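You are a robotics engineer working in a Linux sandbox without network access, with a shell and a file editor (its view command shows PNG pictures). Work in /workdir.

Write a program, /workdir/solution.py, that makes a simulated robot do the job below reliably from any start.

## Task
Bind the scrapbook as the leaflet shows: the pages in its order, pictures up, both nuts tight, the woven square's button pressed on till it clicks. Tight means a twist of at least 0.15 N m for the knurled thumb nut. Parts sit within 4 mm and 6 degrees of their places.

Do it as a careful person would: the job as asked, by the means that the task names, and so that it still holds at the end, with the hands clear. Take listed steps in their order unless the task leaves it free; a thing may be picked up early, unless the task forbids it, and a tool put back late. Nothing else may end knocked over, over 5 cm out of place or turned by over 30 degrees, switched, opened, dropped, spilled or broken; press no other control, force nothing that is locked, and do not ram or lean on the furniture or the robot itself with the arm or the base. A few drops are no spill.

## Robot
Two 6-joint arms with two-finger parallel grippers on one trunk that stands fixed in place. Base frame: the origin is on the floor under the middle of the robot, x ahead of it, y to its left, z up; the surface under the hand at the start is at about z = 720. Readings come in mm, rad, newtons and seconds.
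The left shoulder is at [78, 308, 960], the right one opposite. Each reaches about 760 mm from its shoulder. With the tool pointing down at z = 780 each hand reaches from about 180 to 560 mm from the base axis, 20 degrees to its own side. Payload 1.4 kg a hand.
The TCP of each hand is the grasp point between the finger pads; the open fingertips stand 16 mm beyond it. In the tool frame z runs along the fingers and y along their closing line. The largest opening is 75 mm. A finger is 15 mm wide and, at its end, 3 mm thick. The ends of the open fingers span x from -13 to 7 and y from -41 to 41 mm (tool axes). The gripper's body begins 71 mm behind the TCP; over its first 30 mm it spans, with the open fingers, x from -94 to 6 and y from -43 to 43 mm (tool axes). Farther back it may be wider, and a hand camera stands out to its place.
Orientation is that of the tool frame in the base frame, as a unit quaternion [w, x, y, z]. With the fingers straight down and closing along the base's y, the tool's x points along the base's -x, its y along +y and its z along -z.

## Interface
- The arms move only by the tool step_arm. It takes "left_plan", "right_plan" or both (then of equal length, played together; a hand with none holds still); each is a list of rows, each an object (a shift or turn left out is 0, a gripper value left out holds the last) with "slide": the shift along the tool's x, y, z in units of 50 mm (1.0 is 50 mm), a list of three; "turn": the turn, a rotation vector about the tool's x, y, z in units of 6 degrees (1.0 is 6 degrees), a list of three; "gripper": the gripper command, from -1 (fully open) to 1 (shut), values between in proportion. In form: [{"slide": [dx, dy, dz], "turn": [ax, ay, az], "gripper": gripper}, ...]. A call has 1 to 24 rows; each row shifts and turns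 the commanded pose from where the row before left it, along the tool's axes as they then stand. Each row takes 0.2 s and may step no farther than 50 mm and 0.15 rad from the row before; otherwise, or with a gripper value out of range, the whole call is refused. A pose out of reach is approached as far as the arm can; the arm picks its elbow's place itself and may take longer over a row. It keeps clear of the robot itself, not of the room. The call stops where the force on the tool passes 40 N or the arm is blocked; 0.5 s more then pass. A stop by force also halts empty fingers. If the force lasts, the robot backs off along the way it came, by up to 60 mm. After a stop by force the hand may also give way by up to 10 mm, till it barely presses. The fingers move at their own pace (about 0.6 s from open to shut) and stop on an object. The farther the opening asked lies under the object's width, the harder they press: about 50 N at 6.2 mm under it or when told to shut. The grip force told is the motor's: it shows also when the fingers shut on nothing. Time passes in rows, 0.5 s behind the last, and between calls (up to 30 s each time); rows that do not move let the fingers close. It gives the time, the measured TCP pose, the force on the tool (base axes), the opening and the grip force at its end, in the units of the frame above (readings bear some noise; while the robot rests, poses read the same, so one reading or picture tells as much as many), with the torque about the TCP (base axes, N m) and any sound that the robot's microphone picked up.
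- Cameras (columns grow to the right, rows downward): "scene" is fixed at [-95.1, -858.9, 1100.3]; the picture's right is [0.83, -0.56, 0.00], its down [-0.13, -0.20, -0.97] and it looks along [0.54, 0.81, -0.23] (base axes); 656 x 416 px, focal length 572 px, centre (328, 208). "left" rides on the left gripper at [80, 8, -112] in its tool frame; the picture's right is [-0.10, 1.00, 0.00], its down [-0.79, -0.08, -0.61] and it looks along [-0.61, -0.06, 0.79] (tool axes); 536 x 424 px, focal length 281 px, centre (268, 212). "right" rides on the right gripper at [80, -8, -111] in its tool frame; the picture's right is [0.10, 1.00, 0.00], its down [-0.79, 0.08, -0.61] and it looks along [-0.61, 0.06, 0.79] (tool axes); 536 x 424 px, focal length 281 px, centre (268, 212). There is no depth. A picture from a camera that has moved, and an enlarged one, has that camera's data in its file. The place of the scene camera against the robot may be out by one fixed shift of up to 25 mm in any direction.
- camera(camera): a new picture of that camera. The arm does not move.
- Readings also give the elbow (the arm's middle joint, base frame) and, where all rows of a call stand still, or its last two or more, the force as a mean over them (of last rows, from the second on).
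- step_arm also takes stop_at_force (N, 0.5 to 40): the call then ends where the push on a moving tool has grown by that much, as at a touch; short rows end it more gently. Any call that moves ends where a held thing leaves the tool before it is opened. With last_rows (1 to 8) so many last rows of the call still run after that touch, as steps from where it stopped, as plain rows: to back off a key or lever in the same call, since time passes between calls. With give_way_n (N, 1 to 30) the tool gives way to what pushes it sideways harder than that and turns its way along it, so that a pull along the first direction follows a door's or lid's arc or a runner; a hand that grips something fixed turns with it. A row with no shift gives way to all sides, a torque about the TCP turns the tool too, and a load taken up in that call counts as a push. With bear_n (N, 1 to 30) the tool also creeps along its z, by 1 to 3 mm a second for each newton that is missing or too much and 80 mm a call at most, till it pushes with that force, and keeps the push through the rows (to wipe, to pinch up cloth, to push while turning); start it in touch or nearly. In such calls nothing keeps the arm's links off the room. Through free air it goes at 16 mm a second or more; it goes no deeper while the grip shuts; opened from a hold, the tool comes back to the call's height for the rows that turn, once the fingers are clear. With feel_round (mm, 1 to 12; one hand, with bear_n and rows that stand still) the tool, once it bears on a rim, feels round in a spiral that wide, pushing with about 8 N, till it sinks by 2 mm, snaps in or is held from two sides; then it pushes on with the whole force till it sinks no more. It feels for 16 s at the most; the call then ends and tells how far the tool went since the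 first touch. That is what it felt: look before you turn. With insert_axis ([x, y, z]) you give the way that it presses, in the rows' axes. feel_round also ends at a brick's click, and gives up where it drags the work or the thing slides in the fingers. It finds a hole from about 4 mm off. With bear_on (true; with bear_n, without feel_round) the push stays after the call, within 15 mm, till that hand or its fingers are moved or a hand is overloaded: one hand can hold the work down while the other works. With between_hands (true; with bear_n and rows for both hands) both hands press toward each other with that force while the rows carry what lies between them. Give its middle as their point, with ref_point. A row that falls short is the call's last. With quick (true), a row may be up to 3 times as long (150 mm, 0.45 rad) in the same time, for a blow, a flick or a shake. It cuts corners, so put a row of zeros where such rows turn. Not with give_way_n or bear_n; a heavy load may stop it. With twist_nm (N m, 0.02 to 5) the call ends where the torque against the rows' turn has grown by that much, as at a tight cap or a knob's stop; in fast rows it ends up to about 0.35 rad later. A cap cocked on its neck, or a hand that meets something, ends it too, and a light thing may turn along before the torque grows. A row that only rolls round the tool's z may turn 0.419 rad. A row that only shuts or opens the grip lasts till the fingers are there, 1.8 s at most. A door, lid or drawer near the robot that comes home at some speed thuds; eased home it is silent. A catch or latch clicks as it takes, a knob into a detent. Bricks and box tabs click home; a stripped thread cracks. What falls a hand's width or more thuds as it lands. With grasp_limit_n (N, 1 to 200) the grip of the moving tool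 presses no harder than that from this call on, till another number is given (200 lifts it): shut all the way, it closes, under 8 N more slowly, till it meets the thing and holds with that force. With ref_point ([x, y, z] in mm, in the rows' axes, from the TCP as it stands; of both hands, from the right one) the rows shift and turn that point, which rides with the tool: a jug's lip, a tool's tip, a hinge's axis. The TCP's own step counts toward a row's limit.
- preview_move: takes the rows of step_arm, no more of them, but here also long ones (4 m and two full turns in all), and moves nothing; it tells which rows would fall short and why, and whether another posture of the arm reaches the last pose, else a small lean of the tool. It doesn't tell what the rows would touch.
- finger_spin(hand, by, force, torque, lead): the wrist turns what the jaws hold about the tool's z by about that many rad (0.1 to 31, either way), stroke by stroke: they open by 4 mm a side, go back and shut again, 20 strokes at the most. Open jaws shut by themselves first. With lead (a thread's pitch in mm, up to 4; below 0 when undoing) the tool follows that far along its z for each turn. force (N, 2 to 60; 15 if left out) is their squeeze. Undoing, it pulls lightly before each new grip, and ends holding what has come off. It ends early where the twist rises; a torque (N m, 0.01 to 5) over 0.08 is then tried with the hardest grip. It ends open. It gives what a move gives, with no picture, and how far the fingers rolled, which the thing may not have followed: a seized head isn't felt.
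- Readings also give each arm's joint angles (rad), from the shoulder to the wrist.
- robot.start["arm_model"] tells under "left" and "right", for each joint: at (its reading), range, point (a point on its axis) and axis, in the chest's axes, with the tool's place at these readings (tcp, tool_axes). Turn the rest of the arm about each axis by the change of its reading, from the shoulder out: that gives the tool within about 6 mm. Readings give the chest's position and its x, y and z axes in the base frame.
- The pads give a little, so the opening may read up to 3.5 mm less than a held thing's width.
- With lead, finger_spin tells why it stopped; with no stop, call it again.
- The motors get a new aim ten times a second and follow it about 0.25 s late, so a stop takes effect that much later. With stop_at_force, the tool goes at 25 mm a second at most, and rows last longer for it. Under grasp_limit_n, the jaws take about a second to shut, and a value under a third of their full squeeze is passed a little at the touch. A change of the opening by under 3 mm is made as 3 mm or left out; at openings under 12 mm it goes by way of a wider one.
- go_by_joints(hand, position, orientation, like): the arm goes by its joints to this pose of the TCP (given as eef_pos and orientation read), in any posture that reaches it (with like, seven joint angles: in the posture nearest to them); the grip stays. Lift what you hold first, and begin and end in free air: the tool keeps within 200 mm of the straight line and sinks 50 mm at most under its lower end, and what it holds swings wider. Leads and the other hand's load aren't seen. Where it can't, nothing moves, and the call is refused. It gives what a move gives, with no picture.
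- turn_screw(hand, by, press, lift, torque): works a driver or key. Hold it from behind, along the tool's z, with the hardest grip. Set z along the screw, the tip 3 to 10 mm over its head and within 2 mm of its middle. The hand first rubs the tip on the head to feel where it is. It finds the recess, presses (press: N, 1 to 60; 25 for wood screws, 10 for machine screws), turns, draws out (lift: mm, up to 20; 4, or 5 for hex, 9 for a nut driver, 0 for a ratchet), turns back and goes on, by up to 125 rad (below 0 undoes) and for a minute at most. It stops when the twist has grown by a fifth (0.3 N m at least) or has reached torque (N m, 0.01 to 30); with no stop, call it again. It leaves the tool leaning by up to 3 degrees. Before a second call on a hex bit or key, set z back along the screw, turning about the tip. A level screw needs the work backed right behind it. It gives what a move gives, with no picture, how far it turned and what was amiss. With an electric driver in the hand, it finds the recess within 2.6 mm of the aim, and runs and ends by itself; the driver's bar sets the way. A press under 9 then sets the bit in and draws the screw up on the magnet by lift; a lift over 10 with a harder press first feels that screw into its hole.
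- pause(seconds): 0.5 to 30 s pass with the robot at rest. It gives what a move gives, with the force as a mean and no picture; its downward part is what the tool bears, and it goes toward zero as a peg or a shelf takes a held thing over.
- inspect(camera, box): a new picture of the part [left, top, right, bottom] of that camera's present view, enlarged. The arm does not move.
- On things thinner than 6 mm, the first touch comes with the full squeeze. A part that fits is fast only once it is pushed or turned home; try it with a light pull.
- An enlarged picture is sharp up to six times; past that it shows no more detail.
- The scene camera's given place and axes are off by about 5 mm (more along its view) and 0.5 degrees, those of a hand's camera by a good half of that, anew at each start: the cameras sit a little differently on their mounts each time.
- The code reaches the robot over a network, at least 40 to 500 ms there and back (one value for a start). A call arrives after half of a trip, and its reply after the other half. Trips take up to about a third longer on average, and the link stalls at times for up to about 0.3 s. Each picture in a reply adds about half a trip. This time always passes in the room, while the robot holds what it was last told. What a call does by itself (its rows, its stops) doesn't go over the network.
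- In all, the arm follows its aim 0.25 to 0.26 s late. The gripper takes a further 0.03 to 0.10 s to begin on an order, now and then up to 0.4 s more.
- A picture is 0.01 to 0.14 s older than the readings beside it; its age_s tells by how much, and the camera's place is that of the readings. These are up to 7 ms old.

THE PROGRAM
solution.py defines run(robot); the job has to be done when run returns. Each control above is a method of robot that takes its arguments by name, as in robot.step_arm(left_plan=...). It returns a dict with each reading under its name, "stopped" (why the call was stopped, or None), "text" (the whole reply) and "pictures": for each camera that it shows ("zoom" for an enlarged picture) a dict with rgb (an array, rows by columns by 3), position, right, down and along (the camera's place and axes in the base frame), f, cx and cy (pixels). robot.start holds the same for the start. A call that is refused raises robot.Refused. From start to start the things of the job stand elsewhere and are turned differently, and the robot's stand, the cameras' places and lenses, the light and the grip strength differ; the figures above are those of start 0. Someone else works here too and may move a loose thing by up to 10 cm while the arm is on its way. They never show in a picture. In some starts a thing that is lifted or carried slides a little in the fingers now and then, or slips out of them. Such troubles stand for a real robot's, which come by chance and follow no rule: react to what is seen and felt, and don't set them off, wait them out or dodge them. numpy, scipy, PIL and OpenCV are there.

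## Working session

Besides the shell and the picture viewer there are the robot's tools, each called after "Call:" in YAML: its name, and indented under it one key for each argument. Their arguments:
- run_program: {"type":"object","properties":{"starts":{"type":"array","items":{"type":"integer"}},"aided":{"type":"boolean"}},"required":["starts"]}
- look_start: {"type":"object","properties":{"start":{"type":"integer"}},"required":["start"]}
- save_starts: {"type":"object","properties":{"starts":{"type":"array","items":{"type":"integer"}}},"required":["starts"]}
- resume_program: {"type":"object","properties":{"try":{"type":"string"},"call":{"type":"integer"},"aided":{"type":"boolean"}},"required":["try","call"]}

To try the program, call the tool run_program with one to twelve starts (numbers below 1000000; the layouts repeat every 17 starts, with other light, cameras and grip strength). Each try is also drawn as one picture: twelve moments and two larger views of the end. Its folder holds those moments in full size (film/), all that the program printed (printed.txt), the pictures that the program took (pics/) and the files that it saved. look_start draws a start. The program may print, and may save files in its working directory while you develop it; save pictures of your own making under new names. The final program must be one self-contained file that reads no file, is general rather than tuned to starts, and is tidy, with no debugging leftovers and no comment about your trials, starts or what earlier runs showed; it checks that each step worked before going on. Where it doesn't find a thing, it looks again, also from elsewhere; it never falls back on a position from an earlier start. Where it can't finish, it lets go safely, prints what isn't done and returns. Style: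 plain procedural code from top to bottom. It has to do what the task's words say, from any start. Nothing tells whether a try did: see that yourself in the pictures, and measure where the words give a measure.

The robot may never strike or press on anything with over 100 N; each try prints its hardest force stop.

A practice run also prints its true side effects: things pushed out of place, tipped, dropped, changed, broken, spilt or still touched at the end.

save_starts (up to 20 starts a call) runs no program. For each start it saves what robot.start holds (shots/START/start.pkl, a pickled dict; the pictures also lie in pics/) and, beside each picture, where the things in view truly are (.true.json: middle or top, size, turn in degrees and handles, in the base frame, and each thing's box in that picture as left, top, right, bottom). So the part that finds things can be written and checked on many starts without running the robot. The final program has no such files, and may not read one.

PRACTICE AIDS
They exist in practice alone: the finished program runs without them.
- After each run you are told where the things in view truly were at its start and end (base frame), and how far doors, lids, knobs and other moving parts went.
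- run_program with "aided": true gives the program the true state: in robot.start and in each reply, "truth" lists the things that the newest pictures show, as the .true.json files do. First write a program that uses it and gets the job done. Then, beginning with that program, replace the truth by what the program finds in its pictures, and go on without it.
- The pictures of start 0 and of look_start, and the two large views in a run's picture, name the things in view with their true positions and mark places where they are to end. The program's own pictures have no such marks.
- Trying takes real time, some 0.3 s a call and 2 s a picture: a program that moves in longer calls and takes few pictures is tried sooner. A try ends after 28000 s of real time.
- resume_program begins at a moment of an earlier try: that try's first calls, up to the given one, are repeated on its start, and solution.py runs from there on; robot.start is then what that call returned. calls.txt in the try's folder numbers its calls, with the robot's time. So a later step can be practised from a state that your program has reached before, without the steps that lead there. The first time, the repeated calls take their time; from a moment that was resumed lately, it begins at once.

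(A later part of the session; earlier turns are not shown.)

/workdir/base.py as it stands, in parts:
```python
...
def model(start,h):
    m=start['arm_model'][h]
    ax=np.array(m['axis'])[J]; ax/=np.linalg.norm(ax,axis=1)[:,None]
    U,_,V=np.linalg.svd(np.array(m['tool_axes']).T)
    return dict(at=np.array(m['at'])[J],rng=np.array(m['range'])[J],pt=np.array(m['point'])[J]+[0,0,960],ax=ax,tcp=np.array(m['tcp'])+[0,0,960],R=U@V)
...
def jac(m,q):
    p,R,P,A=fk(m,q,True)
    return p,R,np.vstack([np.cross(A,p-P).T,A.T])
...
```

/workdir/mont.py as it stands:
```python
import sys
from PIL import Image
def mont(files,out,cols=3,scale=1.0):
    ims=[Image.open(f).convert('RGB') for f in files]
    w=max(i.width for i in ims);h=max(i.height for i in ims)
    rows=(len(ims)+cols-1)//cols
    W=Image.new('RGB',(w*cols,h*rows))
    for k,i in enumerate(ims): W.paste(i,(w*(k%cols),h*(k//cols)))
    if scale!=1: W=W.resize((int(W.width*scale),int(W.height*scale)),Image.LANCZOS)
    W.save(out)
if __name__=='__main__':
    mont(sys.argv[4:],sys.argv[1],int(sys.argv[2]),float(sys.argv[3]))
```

```bash
cd /workdir && d=$(ls -d runs/* | tail -1); python3 - <<E
import pickle,numpy as np
np.set_printoptions(precision=1,suppress=True,linewidth=200)
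for L in pickle.load(open('$d/out.pkl','rb')): print(L.T)
E
```

```text
[[  4.4   4.3   4.2   4.1   3.8   3.7   3.7   3.7   3.6   3.6   3.5   3.5   3.4   3.2   3. ]
 [ -3.1  -3.1  -3.   -3.   -2.6  -2.5  -2.5  -2.6  -2.5  -2.5  -2.5  -2.5  -2.7  -2.6  -2.6]
 [  5.6   5.5   5.4   5.3   5.4   5.4   5.3   5.2   5.2   5.1   5.1   5.    4.8   4.6   4.4]
 [ -6.7  -6.7  -6.7  -6.7  -6.7  -6.7  -6.7  -6.7  -6.7  -6.7  -6.7  -5.7  -5.7  -5.7  -5.7]
 [ -9.7  -9.7  -9.7  -9.7  -9.7  -9.7  -9.7  -9.7  -9.7  -9.7  -9.7  -9.7  -7.7  -7.7  -7.7]
 [-17.9 -17.9 -15.9 -15.9 -15.9 -15.9 -15.9 -15.9 -15.9 -15.9 -15.9 -15.9 -15.9 -14.9 -14.9]
 [ 28.   28.   28.   28.   26.   26.   26.   26.   26.   26.   26.   26.   26.   26.   26. ]
 [  6.4   6.4   6.4   6.4   6.4   6.4   6.4   6.4   6.4   6.4   6.4   6.4   6.4   6.4   6.4]
 [-17.  -17.  -17.  -17.  -17.  -15.  -15.  -17.  -17.  -17.  -17.  -15.  -15.  -15.  -15. ]]
[[-0.2 -0.2 -0.3 -0.3 -0.4 -0.4 -0.4 -0.5 -0.5 -0.5 -0.6 -0.6 -0.8 -0.9 -1. ]
 [ 2.6  2.5  2.5  2.5  2.5  2.5  2.4  2.4  2.4  2.4  2.4  2.3  2.2  2.1  2.1]
 [ 0.2  0.1  0.1  0.1  0.1  0.1  0.1  0.   0.   0.   0.   0.   0.1  0.   0. ]
 [ 4.4  4.4  4.4  4.4  4.4  4.4  2.4  2.4  2.4  2.4  2.4  2.4  2.4  2.4  2.4]
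 [ 6.8  6.8  6.8  6.8  6.8  6.8  6.8  6.8  6.8  6.8  4.8  4.8  4.8  4.8  4.8]
 [-6.6 -6.6 -6.6 -6.6 -6.6 -6.6 -6.6 -6.6 -6.6 -6.6 -6.6 -4.6 -4.6 -4.6 -4.6]
 [ 9.9  9.9  9.9  9.9  9.9  9.9  9.9  9.9  9.9  9.9  9.9  9.9  9.9  9.9  9.9]
 [-6.8 -6.8 -6.8 -6.8 -6.8 -6.8 -6.8 -6.8 -6.8 -6.8 -6.8 -6.8 -6.8 -6.8 -6.8]
 [ 4.3  4.3  4.3  4.3  4.3  4.3  4.3  4.3  4.3  4.3  4.3  4.3  4.3  4.3  4.3]]
[[  1.7   2.    1.6   1.6   1.5   1.5   1.4   1.4   1.4   1.3   1.3   1.3   1.1   1.1   1. ]
 [ -1.8  -0.4  -1.3  -1.3  -1.3  -1.3  -1.3  -1.3  -1.2  -1.2  -1.   -1.   -1.   -1.1  -1.1]
 [  7.8   7.3   7.2   7.1   7.    6.9   6.9   6.8   6.7   6.7   6.7   6.6   6.4   5.8   5.5]
 [ -0.2  -3.2  -1.2  -0.2  -0.2  -0.2  -0.2  -0.2  -0.2  -0.2  -0.2  -0.2  -0.2  -0.2  -0.2]
 [-16.2 -16.2 -16.2 -16.2 -14.2 -14.2 -14.2 -14.2 -14.2 -14.2 -14.2 -14.2 -14.2 -12.2 -12.2]
 [ -4.7  -4.7  -4.7  -4.7  -4.7  -2.7  -2.7  -2.7  -2.7  -2.7  -2.7  -2.7  -2.7  -2.7  -2.7]
 [  4.5   6.5   4.5   4.5   4.5   4.5   4.5   4.5   4.5   4.5   4.5   4.5   4.5   4.5   4.5]
 [ -3.2  -3.2  -3.2  -3.2  -3.2  -3.2  -3.2  -3.2  -3.2  -3.2  -3.2  -3.2  -3.2  -3.2  -3.2]
 [ -1.8  -1.8  -1.8  -1.8  -1.8  -1.8  -1.8  -1.8  -1.8  -1.8  -1.8  -1.8  -1.8  -1.8  -1.8]]
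[[  2.1   2.1   2.    2.    2.    2.    2.    2.    2.    1.9   1.9   1.9   1.7   1.6   1.6]
 [ -0.2  -0.1  -0.1   0.    0.1   0.1   0.1   0.2   0.2   0.3   0.3   0.4   0.8   1.    0.9]
 [  8.8   8.7   8.6   8.6   8.5   8.4   8.3   8.2   8.2   8.1   8.    7.9   7.7   7.4   7.4]
 [  0.1   0.1   0.1   0.1   0.1   0.1   0.1   0.1   0.1  -0.9  -0.9  -0.9  -0.9  -0.9  -0.9]
 [-16.2 -16.2 -16.2 -16.2 -16.2 -16.2 -16.2 -16.2 -16.2 -16.2 -16.2 -15.2 -15.2 -15.2 -15.2]
 [ -8.2  -8.2  -6.2  -6.2  -6.2  -6.2  -6.2  -6.2  -6.2  -6.2  -6.2  -6.2  -5.2  -5.2  -5.2]
 [  8.8   8.8   8.8   8.8   8.8   8.8   8.8   8.8   8.8   8.8   8.8   8.8   8.8   8.8   8.8]
 [  7.2   7.2   7.2   7.2   7.2   7.2   7.2   7.2   7.2   7.2   7.2   7.2   7.2   7.2   7.2]
 [  7.    7.    7.    7.    7.    7.    7.    7.    7.    7.    7.    7.    7.    7.    7. ]]
[[  2.5   2.4   2.3   2.3   2.2   2.1   2.1   2.3   2.3   2.2   2.2   2.1   2.    1.8   1.6]
 [ -0.3  -0.3  -0.3  -0.2  -0.2  -0.2  -0.2   0.2   0.2   0.2   0.2   0.2   0.3   0.4   0. ]
 [  4.3   4.3   4.2   4.2   4.1   4.1   4.    4.1   4.    4.    3.9   3.9   3.7   3.6   3.4]
 [  5.2   5.2   5.2   5.2   5.2   5.2   5.2   5.2   5.2   3.2   3.2   3.2   3.2   3.2   3.2]
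 [ -7.3  -7.3  -7.3  -7.3  -7.3  -7.3  -7.3  -7.3  -7.3  -7.3  -7.3  -5.3  -5.3  -5.3  -5.3]
 [-10.8 -10.8 -10.8 -10.8 -10.8 -10.8 -10.8 -10.8 -10.8  -8.8  -8.8  -8.8  -8.8  -8.8  -8.8]
 [  9.5   9.5   9.5   9.5   9.5   9.5   9.5   9.5   9.5   9.5   9.5   9.5   7.5   7.5   7.5]
 [ 10.2  10.2  10.2  10.2  10.2  10.2  10.2  10.2  10.2  10.2  10.2  10.2  10.2  10.2  10.2]
 [ 12.1  12.1  12.1  12.1  12.1  12.1  12.1  12.1  12.1  12.1  12.1  12.1  12.1  12.1  12.1]]
```

```bash
cd /workdir && python3 - <<'E'
from base import *
st=pickle.load(open('shots/0/start.pkl','rb'))
print({k:v for k,v in st['pictures']['left'].items() if k!='rgb'}); print(st['arm_model']['left']); print([k for k in st])
z=pickle.load(open('runs/009_start13/L0z.pkl','rb')); print({k:v for k,v in z.items() if k not in('r','truth')})
z=pickle.load(open('runs/009_start13/L0.pkl','rb')); print({k:v for k,v in z.items() if k not in('r','truth')})
log=pickle.load(open('runs/005_start4/log.pkl','rb')); m=model(pickle.load(open('shots/4/start.pkl','rb')),'left')
X=[];Y=[]
for h,qs,r in log:
    q=np.array(r[h+'_joint angles'])[J]; p,R,Jm=jac(m,q)
    w=np.r_[np.array(r.get(h+'_mean force',r[h+'_contact_force']))/1000,r[h+'_torque']]
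    X.append(qs[-1]-q);Y.append(Jm.T@w)
X=np.array(X);Y=np.array(Y)
for j in range(6): print(j,np.polyfit(X[:,j],Y[:,j],1),np.corrcoef(X[:,j],Y[:,j])[0,1])
print(log[-1][1])
E
tail -5 runs/011_start13/calls.txt | cut -c1-400
```

```text
{'position': array([ 211.3,  424.3, 1105.3]), 'right': array([0.09, 1.  , 0.01]), 'down': array([ 0.79, -0.08,  0.61]), 'along': array([ 0.6 , -0.05, -0.8 ]), 'f': 280.9, 'cx': 268.0, 'cy': 212.0, 'age_s': 0.107}
{'at': [-0.4016, 0.1035, 0.0, 1.66574, 1.37514, 1.58336, -0.39706], 'range': [[-2.58309, 3.01942], [-1.53589, 2.05949], [0.0, 0.0], [0.03491, 3.05433], [-1.53589, 1.53589], [0.03491, 3.10669], [-2.05949, 2.05949]], 'point': [[60.0, 300.0, -40.9], [78.4, 307.8, 0.0], [78.4, 307.8, 0.0], [103.5, 318.5, 262.6], [335.5, 417.0, 273.1], [371.7, 432.3, 199.0], [335.0, 417.3, 163.8]], 'axis': [[0.0, 0.0, -1.0], [-0.3908, 0.9205, 0.0], [0.0, 0.0, 0.0], [-0.3908, 0.9205, 0.0], [-0.3908, 0.9205, 0.0], [0.9205, 0.3908, -0.003], [0.0076, -0.0104, 0.9999]], 'slides': [False, False, False, False, False, False, False], 'tcp': [290.0, 418.4, 33.1], 'tool_axes': [[-1.0, -0.0046, 0.0076], [-0.0045, 0.9999, 0.0104], [-0.0076, 0.0104, -0.9999]]}
['stopped', 'text', 'time', 'left_eef_pos', 'left_orientation', 'left_contact_force', 'left_torque', 'left_grip_width', 'left_gripper_force', 'left_joint angles', 'left_elbow', 'right_eef_pos', 'right_orientation', 'right_contact_force', 'right_torque', 'right_grip_width', 'right_gripper_force', 'right_joint angles', 'right_elbow', 'chest position', 'chest axes', 'pictures', 'arm_model']
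{'position': array([394.5, 174.4, 970.8]), 'right': array([0.9 , 0.43, 0.04]), 'down': array([ 0.23, -0.56,  0.8 ]), 'along': array([ 0.36, -0.71, -0.6 ]), 'f': 1505.7, 'cx': 310.9, 'cy': 890.0, 'age_s': 0.036, 'cam': 'left'}
{'position': array([394.6, 174.4, 970.9]), 'right': array([0.9 , 0.43, 0.04]), 'down': array([ 0.23, -0.56,  0.8 ]), 'along': array([ 0.36, -0.71, -0.6 ]), 'f': 280.9, 'cx': 268.0, 'cy': 212.0, 'age_s': 0.048, 'cam': 'left'}
0 [-20.79  -0.02] -0.30895975894525485
1 [6.57 0.15] 0.15787407702808431
2 [-33.91   0.14] -0.3306006528323126
3 [18.24  0.21] 0.14005184203475463
4 [-3.18  0.01] -0.2808609218827449
5 [-6.41 -0.02] -0.3483570825589242
[[0.34 1.17 0.72 1.26 1.57 0.34]
 [0.34 1.17 0.72 1.26 1.57 0.34]
 [0.34 1.17 0.72 1.26 1.57 0.34]]
87 131.4 s step_arm
88 134.9 s pause
89 138.5 s pause
90 142.1 s pause
91 143.5 s step_arm
```

```bash
cd /workdir && python3 - <<'E'
import pickle
st=pickle.load(open('shots/0/start.pkl','rb'))
p=st['pictures']['left']; print(p['position'].tolist(),p['right'].tolist(),p['along'].tolist(), st['left_orientation'], type(st['left_orientation']))
import numpy as np
for s in (1,2,3,5,8,12,16):
    st=pickle.load(open('shots/%d/start.pkl'%s,'rb')); print(s,st['left_eef_pos'],st['right_eef_pos'],st['left_orientation'],st['pictures']['left']['f'],st['pictures']['right']['f'],st['chest position'])
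E
python3 mont.py /tmp/m.png 4 0.8 $(for s in 1 2 3 5 6 8 9 10 12 14 15 16; do echo shots/$s/pics/000_left.png; done)
```

```text
[211.3, 424.3, 1105.3] [0.0942, 0.9955, 0.0098] [0.6035, -0.0493, -0.7958] [-0.004, -0.003, 1.0, 0.005] <class 'list'>
1 [263.6, 77.2, 987.3] [347.2, -190.1, 947.2] [0.006, 0.002, 1.0, -0.001] 280.9 280.9 [0.1, 0.1, 959.9]
2 [342.4, 504.7, 950.7] [253.0, -478.3, 993.6] [0.003, -0.003, 1.0, 0.007] 280.9 280.9 [0.0, -0.1, 959.9]
3 [381.4, 301.8, 947.7] [366.4, -459.6, 946.0] [0.002, 0.004, 1.0, -0.004] 280.9 280.9 [-0.1, 0.0, 960.0]
5 [321.6, 230.1, 987.1] [365.3, -471.8, 948.6] [0.004, 0.0, 1.0, -0.006] 280.9 280.9 [-0.0, 0.1, 959.9]
8 [354.6, 489.8, 948.7] [297.6, -558.7, 948.2] [0.004, -0.003, 1.0, 0.01] 280.9 280.9 [-0.1, -0.0, 960.0]
12 [251.9, 476.8, 1017.3] [341.5, -505.0, 948.7] [-0.001, -0.002, 1.0, 0.006] 280.9 280.9 [0.1, 0.0, 960.1]
16 [281.1, 433.9, 969.4] [296.4, -559.1, 948.9] [-0.002, -0.003, 1.0, 0.008] 280.9 280.9 [-0.2, 0.1, 960.0]
```

View /tmp/m.png

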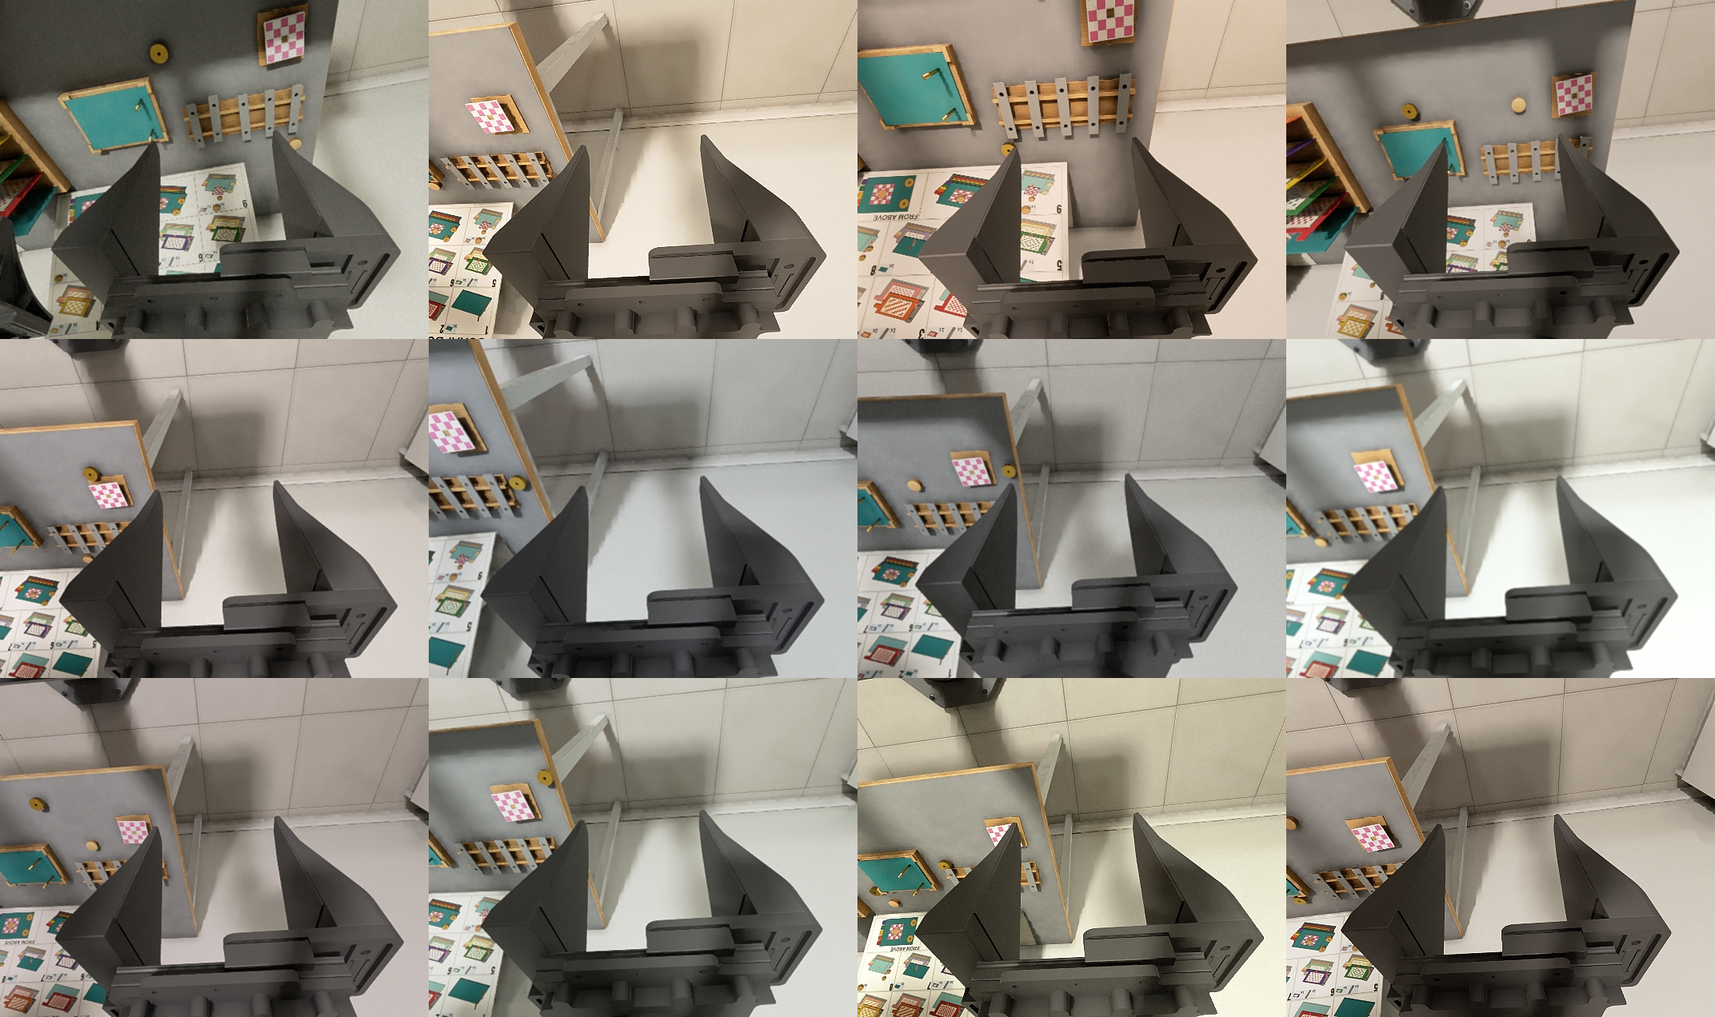

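```bash
mkdir -p /workdir/src && cd /workdir && cat > src/s1_core.py <<'E'
"""Binds the scrapbook: pages and spacers, front cover, two nuts, woven square, button.

Lengths are in mm. Poses are 4 x 4 matrices in the base frame unless named otherwise. The book's frame
lies in the middle of the back cover's upper face, with y toward the spine and z up.
"""
from itertools import product
from types import SimpleNamespace

import cv2
import numpy as np
from numpy.linalg import inv, norm
from scipy.optimize import least_squares
from scipy.spatial.transform import Rotation

HANDS = ("left", "right")
OTHER = {"left": "right", "right": "left"}
JOINTS = [0, 1, 3, 4, 5, 6]
DOWN = np.diag([-1.0, 1.0, -1.0, 1.0])
FULL_OPENING = 75.0
FRICTION = np.array([0.004, 0.014, 0.009, 0.008, 0.008, 0.009])  # rad that a moving joint trails its aim
LEVER = np.array([450.0, 450.0, 350.0, 250.0, 200.0, 100.0])  # mm at the tool for a rad at the joint
STRAIGHT_ELBOW = 0.24

world = SimpleNamespace()


# ---------------------------------------------------------------- geometry

def shift(x=0.0, y=0.0, z=0.0):
    pose = np.eye(4)
    pose[:3, 3] = x, y, z
    return pose


def step(vector):
    """The pose of a shift (mm) and a rotation vector (rad)."""
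    pose = shift(*vector[:3])
    pose[:3, :3] = cv2.Rodrigues(np.array(vector[3:], float))[0]
    return pose


def turn(x=0.0, y=0.0, z=0.0):
    """The pose of a rotation vector in degrees."""
    return step([0, 0, 0, *np.radians([x, y, z])])


def gap(start, end):
    """The shift and the rotation vector, in base axes, that lead from one pose to another."""
    return np.r_[end[:3, 3] - start[:3, 3], Rotation.from_matrix(end[:3, :3] @ start[:3, :3].T).as_rotvec()]


def moved(pose, vector):
    """A pose after a shift and a turn about its own origin, both in base axes."""
    result = step(vector) @ pose
    result[:3, 3] = pose[:3, 3] + vector[:3]
    return result


def placed(pose, points):
    return np.asarray(points, float) @ pose[:3, :3].T + pose[:3, 3]


def heading(pose):
    return np.degrees(np.arctan2(pose[1, 0], pose[0, 0]))


# ---------------------------------------------------------------- kinematics

def read_tool(hand):
    w, x, y, z = world.reading[hand + "_orientation"]
    pose = shift(*world.reading[hand + "_eef_pos"])
    pose[:3, :3] = Rotation.from_quat([x, y, z, w]).as_matrix()
    return pose


def read_camera(picture):
    pose = shift(*picture["position"])
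    axes = np.column_stack([picture["right"], picture["down"], picture["along"]])
    pose[:3, :3] = Rotation.from_matrix(axes).as_matrix()
    return pose


def make_arm(hand):
    model = world.robot.start["arm_model"][hand]
    chest = np.array(world.robot.start["chest position"])
    axes = np.array(model["axis"])[JOINTS]
    tool = shift(*(chest + model["tcp"]))
    tool[:3, :3] = Rotation.from_matrix(np.array(model["tool_axes"]).T).as_matrix()
    at = np.array(model["at"])[JOINTS]
    return SimpleNamespace(
        at=at, limits=np.array(model["range"])[JOINTS], axes=axes / norm(axes, axis=1)[:, None],
        points=chest + np.array(model["point"])[JOINTS], tool=tool,
        mount=inv(tool) @ read_camera(world.robot.start["pictures"][hand]),
        errors=np.zeros(15), aim=at.copy(), way=np.ones(6), lag=np.array([-FRICTION, FRICTION]),
        opening=FULL_OPENING, load=None, balance=np.ones(3))


def chain(hand, angles):
    """The tool's pose, and a point and the direction of each joint's axis."""
    arm = world.arms[hand]
    pose, link = np.eye(4), np.eye(4)
    points, axes = np.empty((6, 3)), np.empty((6, 3))
    for i in range(6):
        points[i] = pose[:3, :3] @ arm.points[i] + pose[:3, 3]
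        axes[i] = pose[:3, :3] @ arm.axes[i]
        link[:3, :3] = cv2.Rodrigues(arm.axes[i] * (angles[i] - arm.at[i]))[0]
        link[:3, 3] = arm.points[i] - link[:3, :3] @ arm.points[i]
        pose = pose @ link
    return pose @ arm.tool, points, axes


def tool_at(hand, angles):
    return chain(hand, angles)[0]


def jacobian(hand, angles):
    pose, points, axes = chain(hand, angles)
    return pose, np.vstack([np.cross(axes, pose[:3, 3] - points).T, axes.T])


def solve(hand, pose, seed=None):
    """The joint angles that bring the tool to a pose, or None."""
    arm = world.arms[hand]
    if seed is None:
        toward = placed(pose, [-44, 0, -166]) - arm.points[0]
        seed = [np.arctan2(toward[1], toward[0]) * arm.axes[0, 2], 0.7, 1.6, 0.5, 1.57, 0.0]
    angles, weight = np.array(seed, float), np.array([1, 1, 1, 200, 200, 200.0])
    for _ in range(30):
        now, slope = jacobian(hand, angles)
        error, slope = gap(now, pose) * weight, slope * weight[:, None]
        if norm(error) < 0.02:
            return angles
        change = np.linalg.solve(slope.T @ slope + 20 * np.eye(6), slope.T @ error)
        angles = angles + change * min(1, 0.5 / np.abs(change).max())
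        angles[2] = max(angles[2], STRAIGHT_ELBOW + 0.1)
    return None


def joint_errors(hand, angles, errors=None):
    """How far the joints truly stand from their readings: fixed offsets, and give under the arm's weight."""
    errors = world.arms[hand].errors if errors is None else errors
    pose, points, axes = chain(hand, angles)
    masses = np.array([(points[1] + points[2]) / 2, (points[2] + points[3]) / 2, placed(pose, [-44, 0, -150])])
    moments = [np.cross(masses[i:] - points[i + 1], [0, 0, -0.012]).sum(0) @ axes[i + 1] for i in range(3)]
    return errors[:6] + np.r_[0, errors[6:9] * moments, 0, 0]


def motor_angles(hand):
    return solve(hand, read_tool(hand), np.array(world.reading[hand + "_joint angles"])[JOINTS])


def joints(hand):
    """The true joint angles now."""
    angles = motor_angles(hand)
    return angles + joint_errors(hand, angles)


def tool(hand):
    """The true pose of the tool now."""
    return tool_at(hand, joints(hand))


def as_read(hand, angles):
    """The readings at which the joints truly stand at these angles."""
    return angles - joint_errors(hand, angles - joint_errors(hand, angles))


# ---------------------------------------------------------------- moving

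def send(hand, aims, opening=None, **options):
    """Plays motor aims as rows. False if the robot stopped the move."""
    arm = world.arms[hand]
    rows, reached = [], []
    before = arm.aim
    for aim in aims:
        size = gap(tool_at(hand, before), tool_at(hand, aim))
        parts = int(max(norm(size[:3]) / 45, norm(size[3:]) / 0.135)) + 1
        for part in np.linspace(before, aim, parts + 1)[1:]:
            change = gap(np.eye(4), inv(tool_at(hand, before)) @ tool_at(hand, part))
            rows.append({"slide": list(change[:3] / 50), "turn": list(np.degrees(change[3:]) / 6)})
            reached.append(part)
            before = part
    if opening is not None:
        rows[0]["gripper"] = 1 - 2 * opening / FULL_OPENING
        arm.opening = opening
    for first in range(0, len(rows), 24):
        world.reading = world.robot.step_arm(**{hand + "_plan": rows[first:first + 24]}, **options)
        if world.reading["stopped"]:
            print("stopped:", world.reading["stopped"])
            for name in HANDS:
                world.arms[name].aim = motor_angles(name)
            return False
        arm.aim = reached[first:first + 24][-1]
    return True


def follow(hand, path, **options):
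    """Runs through true joint angles, each aim led by what friction holds the joint back."""
    arm = world.arms[hand]
    aims, before = [], joints(hand)
    for angles in path:
        moving = np.abs(angles - before) > 0.0015
        arm.way = np.where(moving, np.sign(angles - before), arm.way)
        before = np.where(moving, angles, before)
        aims.append(as_read(hand, angles) + np.where(arm.way > 0, arm.lag[1], arm.lag[0]))
    return send(hand, aims, **options)


def settle(hand, angles, within=0.4, rounds=8):
    """Nudges the joints in free air till the readings show them at these angles, and learns their friction."""
    arm = world.arms[hand]
    goal = as_read(hand, angles)
    for _ in range(rounds):
        now = motor_angles(hand)
        error = goal - now
        miss = gap(tool_at(hand, now), tool_at(hand, goal))
        if norm(miss[:3]) < within and norm(miss[3:]) * 100 < within:
            return True
        off = np.abs(error) * LEVER > within / 3
        side = (arm.way > 0).astype(int)
        arm.lag[side, range(6)] += np.where(off, 0.9 * np.clip(error, -0.012, 0.012), 0)
        arm.lag = np.clip(arm.lag, -0.05, 0.05)
        arm.way = np.where(off, np.sign(error), arm.way)
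        lead = np.where(arm.way > 0, arm.lag[1], arm.lag[0])
        if not send(hand, [np.where(off, goal + lead, now + 0.5 * lead + 0.25 * arm.lag.sum(0))]):
            return False
    return False


def eased(count):
    """Shares of a way, one a row, that start and end gently."""
    share = np.arange(1, count + 1) / count
    return 0.35 * share + 0.65 * (1 - np.cos(np.pi * share)) / 2


def line(hand, start, pose, pace):
    """Joint angles along the straight way from the angles `start` to a pose, or None."""
    begin = tool_at(hand, start)
    way = gap(begin, pose)
    path = [start]
    for share in eased(int(max(norm(way[:3]), 250 * norm(way[3:])) / pace) + 1):
        path.append(solve(hand, moved(begin, way * share), path[-1]))
        if path[-1] is None:
            return None
    return path[1:]


def glide(hand, pose, pace=12.0, within=None, **options):
    """Moves the tool straight to a pose, by about `pace` mm a row."""
    path = line(hand, joints(hand), pose, pace)
    if path is None or not follow(hand, path, **options):
        return False
    if within:
        settle(hand, path[-1], within)
    return True


def grip(hand, opening, force=200):
    """Moves the fingers alone and gives the opening that they come to."""
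    send(hand, [world.arms[hand].aim] * 3, opening, grasp_limit_n=force)
    return width(hand)


def width(hand):
    return world.reading[hand + "_grip_width"]


E
cat > src/t_motion.py <<'E'
def run(robot):
    import pickle
    np.set_printoptions(precision=1,suppress=True,linewidth=200)
    world.robot=robot; world.reading=robot.start; world.arms={h:make_arm(h) for h in HANDS}
    B=shift(445,17,739)
    FL=turn(z=-90); G=np.eye(4); G[:3,:3]=np.array([[0,-1,0],[0,0,1],[-1,0,0.]]).T; G[:3,3]=100,-7,0
    rng=np.random.default_rng(0)
    def go(h,T):
        q0=joints(h); q1=solve(h,T); follow(h,[q0+(q1-q0)*s for s in eased(12)])
    n=[0]; raw=robot.step_arm
    go('left',shift(300,330,950)@DOWN)
    for h,T in (('right',B@shift(0,58,90)@turn(x=-29)@FL@G),('left',B@shift(0,58,90)@turn(y=-25)@DOWN),('left',shift(690,245,800)@turn(y=-42)@DOWN)):
        go(h,shift(0,0,40)@T); glide(h,T)
        print(h,np.round(joints(h),2).tolist(),'first',gap(tool(h),T)*[1,1,1,1e3,1e3,1e3])
        for k in range(8):
            D=T if k==0 else moved(T,np.r_[rng.uniform(-2,2,3),rng.uniform(-.01,.01,3)])
            t=world.reading['time']; glide(h,D); e0=gap(tool(h),D); ok=settle(h,solve(h,D))
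            print(' glide',e0[:3],'settle',ok,'%.1fs'%(world.reading['time']-t),gap(tool(h),D)*[1,1,1,1e3,1e3,1e3],end=' ')
            o=[]
            if k%3==1:
                for d in (3,6,9,12): 
                    glide(h,shift(0,0,-d)@D,pace=1.5); o.append(gap(tool(h),shift(0,0,-d)@D)[:3])
            print(*o)
        print(world.arms[h].lag*1000)
        glide(h,shift(0,0,60)@T)
        if h=='right': go(h,shift(330,-330,950)@DOWN)
E
cat src/s1_core.py src/t_motion.py > solution.py
```

```text
(no output)
```

Call:
run_program:
  starts: [13]

```text
start 13: the program ran to its end; ended at 374 s after 225 calls; force stops 0; side effects: scrapbook leaflet is still touched; picture: runs/012_start13/film.png
truly, at the start (base frame, mm): red scrapbook page middle [516.0, -208.0, 797.0], turned 180.0 degrees; spine spacer middle [485.0, 320.0, 735.0], turned -91.0 degrees; orange scrapbook page middle [348.0, -208.0, 797.0], turned 180.0 degrees; spine spacer middle [485.0, 276.0, 735.0], turned -90.0 degrees; yellow scrapbook page middle [432.0, -208.0, 797.0], turned 180.0 degrees; spine spacer middle [485.0, 232.0, 735.0], turned -89.0 degrees; green scrapbook page middle [474.0, -208.0, 797.0], turned -180.0 degrees; spine spacer middle [485.0, 188.0, 735.0], turned -91.0 degrees; purple scrapbook page middle [390.0, -208.0, 797.0], turned -180.0 degrees; spine spacer middle [485.0, 144.0, 735.0], turned -90.0 degrees; scrapbook front cover middle [555.0, -208.0, 792.0], turned 180.0 degrees; woven square middle [374.0, 302.0, 737.0], turned -91.0 degrees; wooden button middle [351.0, 89.0, 725.0], turned 10.0 degrees; knurled thumb nut middle [528.0, -54.0, 726.0], turned 145.0 degrees; knurled thumb nut middle [319.0, 22.0, 726.0], turned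 -27.0 degrees; long stem middle [490.0, -498.0, 791.0], turned -90.0 degrees
truly, at the end (base frame, mm): red scrapbook page middle [516.0, -208.0, 797.0], turned 180.0 degrees; spine spacer middle [485.0, 320.0, 735.0], turned -91.0 degrees; orange scrapbook page middle [348.0, -208.0, 797.0], turned 180.0 degrees; spine spacer middle [485.0, 276.0, 735.0], turned -90.0 degrees; yellow scrapbook page middle [432.0, -208.0, 797.0], turned 180.0 degrees; spine spacer middle [485.0, 232.0, 735.0], turned -89.0 degrees; green scrapbook page middle [474.0, -208.0, 797.0], turned -180.0 degrees; spine spacer middle [485.0, 188.0, 735.0], turned -91.0 degrees; purple scrapbook page middle [390.0, -208.0, 797.0], turned -180.0 degrees; spine spacer middle [485.0, 144.0, 735.0], turned -90.0 degrees; scrapbook front cover middle [555.0, -208.0, 792.0], turned 180.0 degrees; woven square middle [374.0, 302.0, 737.0], turned -91.0 degrees; wooden button middle [351.0, 89.0, 725.0], turned 10.0 degrees; knurled thumb nut middle [528.0, -54.0, 726.0], turned 145.0 degrees; knurled thumb nut middle [319.0, 22.0, 726.0], turned -27.0 degrees; scrapbook leaflet middle [702.0, 5.0, 853.0], turned -91.0 degrees
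se 5.2s [-23.9  41.4 -99.9 168.6 190.5 128.3] 
stopped: stopped in row 1 (left hand): the arm was blocked (hand on something outside); the commanded pose is now the measured one
 glide [-23.3  37.  -94.4] settle False 3.8s [ -20.9   41.3 -101.1  177.2  172.4  152. ] stopped: stopped in row 24 (left hand): the arm was blocked (hand on something outside); the commanded pose is now the measured one
stopped: stopped in row 24 (left hand): the arm was blocked (hand on something outside); the commanded pose is now the measured one
stopped: stopped in row 20 (left hand): the arm was blocked (hand on something outside); the commanded pose is now the measured one
stopped: stopped in row 24 (left hand): the arm was blocked (hand on something outside); the commanded pose is now the measured one
[ -21.4   42.4 -103.8] [ -19.9   44.2 -105. ] [ -21.4   47.2 -110.8] [ -22.7   46.9 -112.7]
stopped: stopped in row 1 (left hand): the arm was blocked (hand on something outside); the commanded pose is now the measured one
 glide [-27.   41.3 -90.6] settle False 4.4s [-24.7  47.2 -97.8 220.1 188.8 162.7] 
stopped: stopped in row 11 (left hand): the arm was blocked (hand on something outside); the commanded pose is now the measured one
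stopped: stopped in row 4 (left hand): the arm was blocked (hand on something outside); the commanded pose is now the measured one
 glide [-22.8  47.4 -97.8] settle False 5.2s [-23.3  46.9 -98.2 210.  192.4 163.6] 
stopped: stopped in row 11 (left hand): the arm was blocked (hand on something outside); the commanded pose is now the measured one
stopped: stopped in row 4 (left hand): the arm was blocked (hand on something outside); the commanded pose is now the measured one
 glide [-23.8  45.4 -97.5] settle False 5.3s [ -23.9   47.7 -101.4  142.3  192.9  126.8] stopped: stopped in row 24 (left hand): the arm was blocked (hand on something outside); the commanded pose is now the measured one
stopped: stopped in row 24 (left hand): the arm was blocked (hand on something outside); the commanded pose is now the measured one
stopped: stopped in row 24 (left hand): the arm was blocked (hand on something outside); the commanded pose is now the measured one
stopped: stopped in row 24 (left hand): the arm was blocked (hand on something outside); the commanded pose is now the measured one
[ -24.6   46.7 -103.3] [ -24.5   47.5 -105.1] [ -24.2   48.  -106.7] [ -23.2   49.2 -108.4]
[[-36.9 -12.9  50.  -35.8   0.2 -50. ]
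 [  4.6  50.   50.   46.9  50.  -15.9]]
```

```bash
cd /workdir && head -21 runs/012_start13/printed.txt | cut -c1-220
```

```text
right [0.32, 0.73, 1.65, 0.24, 0.59, 0.61] first [-0.3  2.   0.6  1.3 -2.   3.4]
 glide [-1.3  0.2 -0.7] settle False 7.2s [-0.3  0.2  0.4 -0.4  2.7 -0.7] 
 glide [-0.3 -0.1 -0.2] settle False 7.1s [ 1.7 -0.5  1.1  5.1 -8.2 -2.6] [-0.5 -1.2 -2.3] [-1.1 -1.5 -1.3] [-1.2 -1.3 -2.3] [ 1.5 -0.5 -0.6]
 glide [-0.4 -0.6  3. ] settle False 7.6s [ 0.   0.4 -0.1  0.1  0.2  0.4] 
 glide [2.  0.2 2.4] settle True 6.6s [ 0.3  0.2 -0.   1.   1.1 -0.5] 
 glide [ 0.8  0.3 -0.6] settle False 7.3s [ 1.2 -0.2  0.8 -1.7 -2.5 -2.8] [ 0.1 -1.2 -2.3] [ 0.4  0.2 -2.6] [ 1.6  0.1 -1.6] [3.  0.2 0.1]
 glide [ 0.6 -0.5  1. ] settle False 7.5s [ 0.4 -1.7 -0.6 -0.8  2.3 -2.5] 
 glide [-0.3  0.6  0.1] settle False 7.1s [-1.5 -0.  -1.4 -1.5  6.7 -2.5] 
 glide [-0.3  1.8  1.6] settle False 7.3s [-3.2 -1.7 -3.4 -1.5 11.1 -0.2] [ 0.4 -0.2 -1.8] [ 0.2 -0.2 -2.6] [ 0.3  0.3 -2.4] [-2.7 -0.9 -4. ]
[[  2.6 -15.9 -20.4   2.2  -9.5  -6.8]
 [  2.3   7.7   4.3   8.5   7.5   1.8]]
left [0.56, 0.58, 1.69, 0.49, 1.8, 0.52] first [ 0.9 -2.1 -0.1 -2.8  1.2  3.5]
 glide [ 2.2 -2.4  1.9] settle False 7.2s [-0.7  0.5 -0.8  2.   1.2  0.4] 
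 glide [ 0.1  0.7 -0.3] settle False 7.2s [ 0.1  0.5 -0.   0.4 -0.3 -1.2] [-0.6  0.7 -2.5] [ 0.4 -0.4 -0.5] [ 1.2 -0.7 -0. ] [ 0.4  0.5 -2. ]
 glide [ 3.5 -0.2  3.3] settle False 7.1s [-0.4  0.3 -0.4  0.9  0.5  0.7] 
 glide [-0.8 -1.6 -1. ] settle False 7.2s [-0.3  0.2  0.  -0.6 -0.3  1.9] 
 glide [ 0.2  0.4 -0.1] settle True 6.5s [-0.1  0.1  0.4  0.1  1.1  1.1] [-0.3  0.7 -1. ] [0.2 0.1 1.4] [0.3 0.8 0.6] [-0.1  0.9 -1.5]
 glide [-0.8  1.9  0.6] settle False 7.5s [ 1.3 -1.   1.1 -1.8 -4.5 -0.3] 
 glide [2.  0.4 1.6] settle True 4.0s [-0.3  0.  -0.2 -3.2 -0.3 -0.7] 
 glide [ 0.2 -0.6 -0.4] settle False 7.2s [ 0.6  0.1  0.6 -0.7 -0.2 -0.6] [ 0.7 -0.5  0.6] [ 2.7 -1.2  2. ] [ 0.7 -0.8  1.2] [ 1.  -0.7  0.2]
[[  2.  -12.9 -14.5  -2.8   0.2  -1.7]
```

```bash
cd /workdir && cat > src/t_motion.py <<'E'
def run(robot):
    import pickle
    world.robot=robot; world.reading=robot.start; world.arms={h:make_arm(h) for h in HANDS}
    B=shift(445,17,739)
    FL=turn(z=-90); G=np.eye(4); G[:3,:3]=np.array([[0,-1,0],[0,0,1],[-1,0,0.]]).T; G[:3,3]=100,-7,0
    def go(h,T):
        q0=joints(h); q1=solve(h,T); follow(h,[q0+(q1-q0)*s for s in eased(12)])
    go('left',shift(300,330,950)@DOWN)
    out={}
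    for h,T in (('right',B@shift(0,58,130)@turn(x=-29)@FL@G),('left',B@shift(0,58,130)@turn(y=-25)@DOWN)):
        go(h,T); q0=solve(h,T); L=[]
        sg=np.array([1,1,1,1,1,1])
        seq=list(range(0,40,2))+list(range(40,-30,-2))+list(range(-30,40,7))+list(range(40,-40,-7))+[0,15,30,0,-15,-30,0,30,-30,0]
        for d in seq:
            send(h,[q0+sg*d/1000]); L.append(np.r_[d,(motor_angles(h)-q0)*1000,(np.array(world.reading[h+'_joint angles'])[JOINTS]-q0)*1000])
        out[h]=np.array(L)
        if h=='right': go(h,shift(330,-330,950)@DOWN)
    pickle.dump(out,open('out.pkl','wb'))
E
cat src/s1_core.py src/t_motion.py > solution.py; python3 -c "import matplotlib; print(matplotlib.__version__)"
```

```text
Traceback (most recent call last):
  File "<string>", line 1, in <module>
    import matplotlib; print(matplotlib.__version__)
    ^^^^^^^^^^^^^^^^^
ModuleNotFoundError: No module named 'matplotlib'
```

Call:
run_program:
  starts: [13]

```text
start 13: the program ran to its end; ended at 155 s after 178 calls; force stops 0; side effects: none; picture: runs/013_start13/film.png
truly, at the start (base frame, mm): red scrapbook page middle [516.0, -208.0, 797.0], turned 180.0 degrees; spine spacer middle [485.0, 320.0, 735.0], turned -91.0 degrees; orange scrapbook page middle [348.0, -208.0, 797.0], turned 180.0 degrees; spine spacer middle [485.0, 276.0, 735.0], turned -90.0 degrees; yellow scrapbook page middle [432.0, -208.0, 797.0], turned 180.0 degrees; spine spacer middle [485.0, 232.0, 735.0], turned -89.0 degrees; green scrapbook page middle [474.0, -208.0, 797.0], turned -180.0 degrees; spine spacer middle [485.0, 188.0, 735.0], turned -91.0 degrees; purple scrapbook page middle [390.0, -208.0, 797.0], turned -180.0 degrees; spine spacer middle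 [485.0, 144.0, 735.0], turned -90.0 degrees; scrapbook front cover middle [555.0, -208.0, 792.0], turned 180.0 degrees; woven square middle [374.0, 302.0, 737.0], turned -91.0 degrees; wooden button middle [351.0, 89.0, 725.0], turned 10.0 degrees; knurled thumb nut middle [528.0, -54.0, 726.0], turned 145.0 degrees; knurled thumb nut middle [319.0, 22.0, 726.0], turned -27.0 degrees; long stem middle [490.0, -498.0, 791.0], turned -90.0 degrees
truly, at the end (base frame, mm): red scrapbook page middle [516.0, -208.0, 797.0], turned 180.0 degrees; spine spacer middle [485.0, 320.0, 735.0], turned -91.0 degrees; orange scrapbook page middle [348.0, -208.0, 797.0], turned 180.0 degrees; spine spacer middle [485.0, 276.0, 735.0], turned -90.0 degrees; yellow scrapbook page middle [432.0, -208.0, 797.0], turned 180.0 degrees; spine spacer middle [485.0, 232.0, 735.0], turned -89.0 degrees; green scrapbook page middle [474.0, -208.0, 797.0], turned -180.0 degrees; spine spacer middle [485.0, 188.0, 735.0], turned -91.0 degrees; purple scrapbook page middle [390.0, -208.0, 797.0], turned -180.0 degrees; spine spacer middle [485.0, 144.0, 735.0], turned -90.0 degrees; scrapbook front cover middle [555.0, -208.0, 792.0], turned 180.0 degrees; woven square middle [374.0, 302.0, 737.0], turned -91.0 degrees; wooden button middle [351.0, 89.0, 725.0], turned 10.0 degrees; knurled thumb nut middle [528.0, -54.0, 726.0], turned 145.0 degrees; knurled thumb nut middle [319.0, 22.0, 726.0], turned -27.0 degrees; scrapbook back cover middle [445.0, 17.0, 756.0], turned -90.0 degrees
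```

```bash
cd /workdir && cat > plot.py <<'E'
import cv2,numpy as np
def panel(series,w=600,h=260,title='',ylim=None):
    im=np.full((h,w,3),255,np.uint8); allv=np.concatenate([np.asarray(s,float) for s in series])
    lo,hi=ylim or (np.nanmin(allv),np.nanmax(allv)); n=max(len(s) for s in series)
    Y=lambda v:int(h-10-(v-lo)/(hi-lo+1e-9)*(h-20))
    st=10**np.floor(np.log10((hi-lo)/2+1e-9))
    for g in np.arange(np.ceil(lo/st)*st,hi,st): cv2.line(im,(0,Y(g)),(w,Y(g)),(225,225,225),1); cv2.putText(im,'%g'%round(g,6),(0,Y(g)),0,0.35,(90,90,90))
    for s,c in zip(series,[(0,0,0),(0,0,255),(255,0,0),(0,150,0),(200,0,200),(0,150,200)]):
        P=[(int(25+i*(w-30)/max(n-1,1)),Y(v)) for i,v in enumerate(s)]
        for a,b in zip(P,P[1:]): cv2.line(im,a,b,c,1,cv2.LINE_AA)
        for a in P: cv2.circle(im,a,2,c,-1)
    cv2.putText(im,title,(40,15),0,0.5,(0,0,0)); return im
def grid(ims,cols,out):
    ims=list(ims)
    while len(ims)%cols: ims.append(np.zeros_like(ims[0]))
    cv2.imwrite(out,np.vstack([np.hstack(ims[i:i+cols]) for i in range(0,len(ims),cols)]))
E
python3 - <<'E'
from plot import *; import pickle
o=pickle.load(open('runs/013_start13/out.pkl','rb'))
grid([panel([L[:,0],L[:,1+j]],title=h+str(j),ylim=(-50,50)) for h,L in o.items() for j in range(6)],3,'/tmp/m.png')
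E
```

```text
(no output)
```

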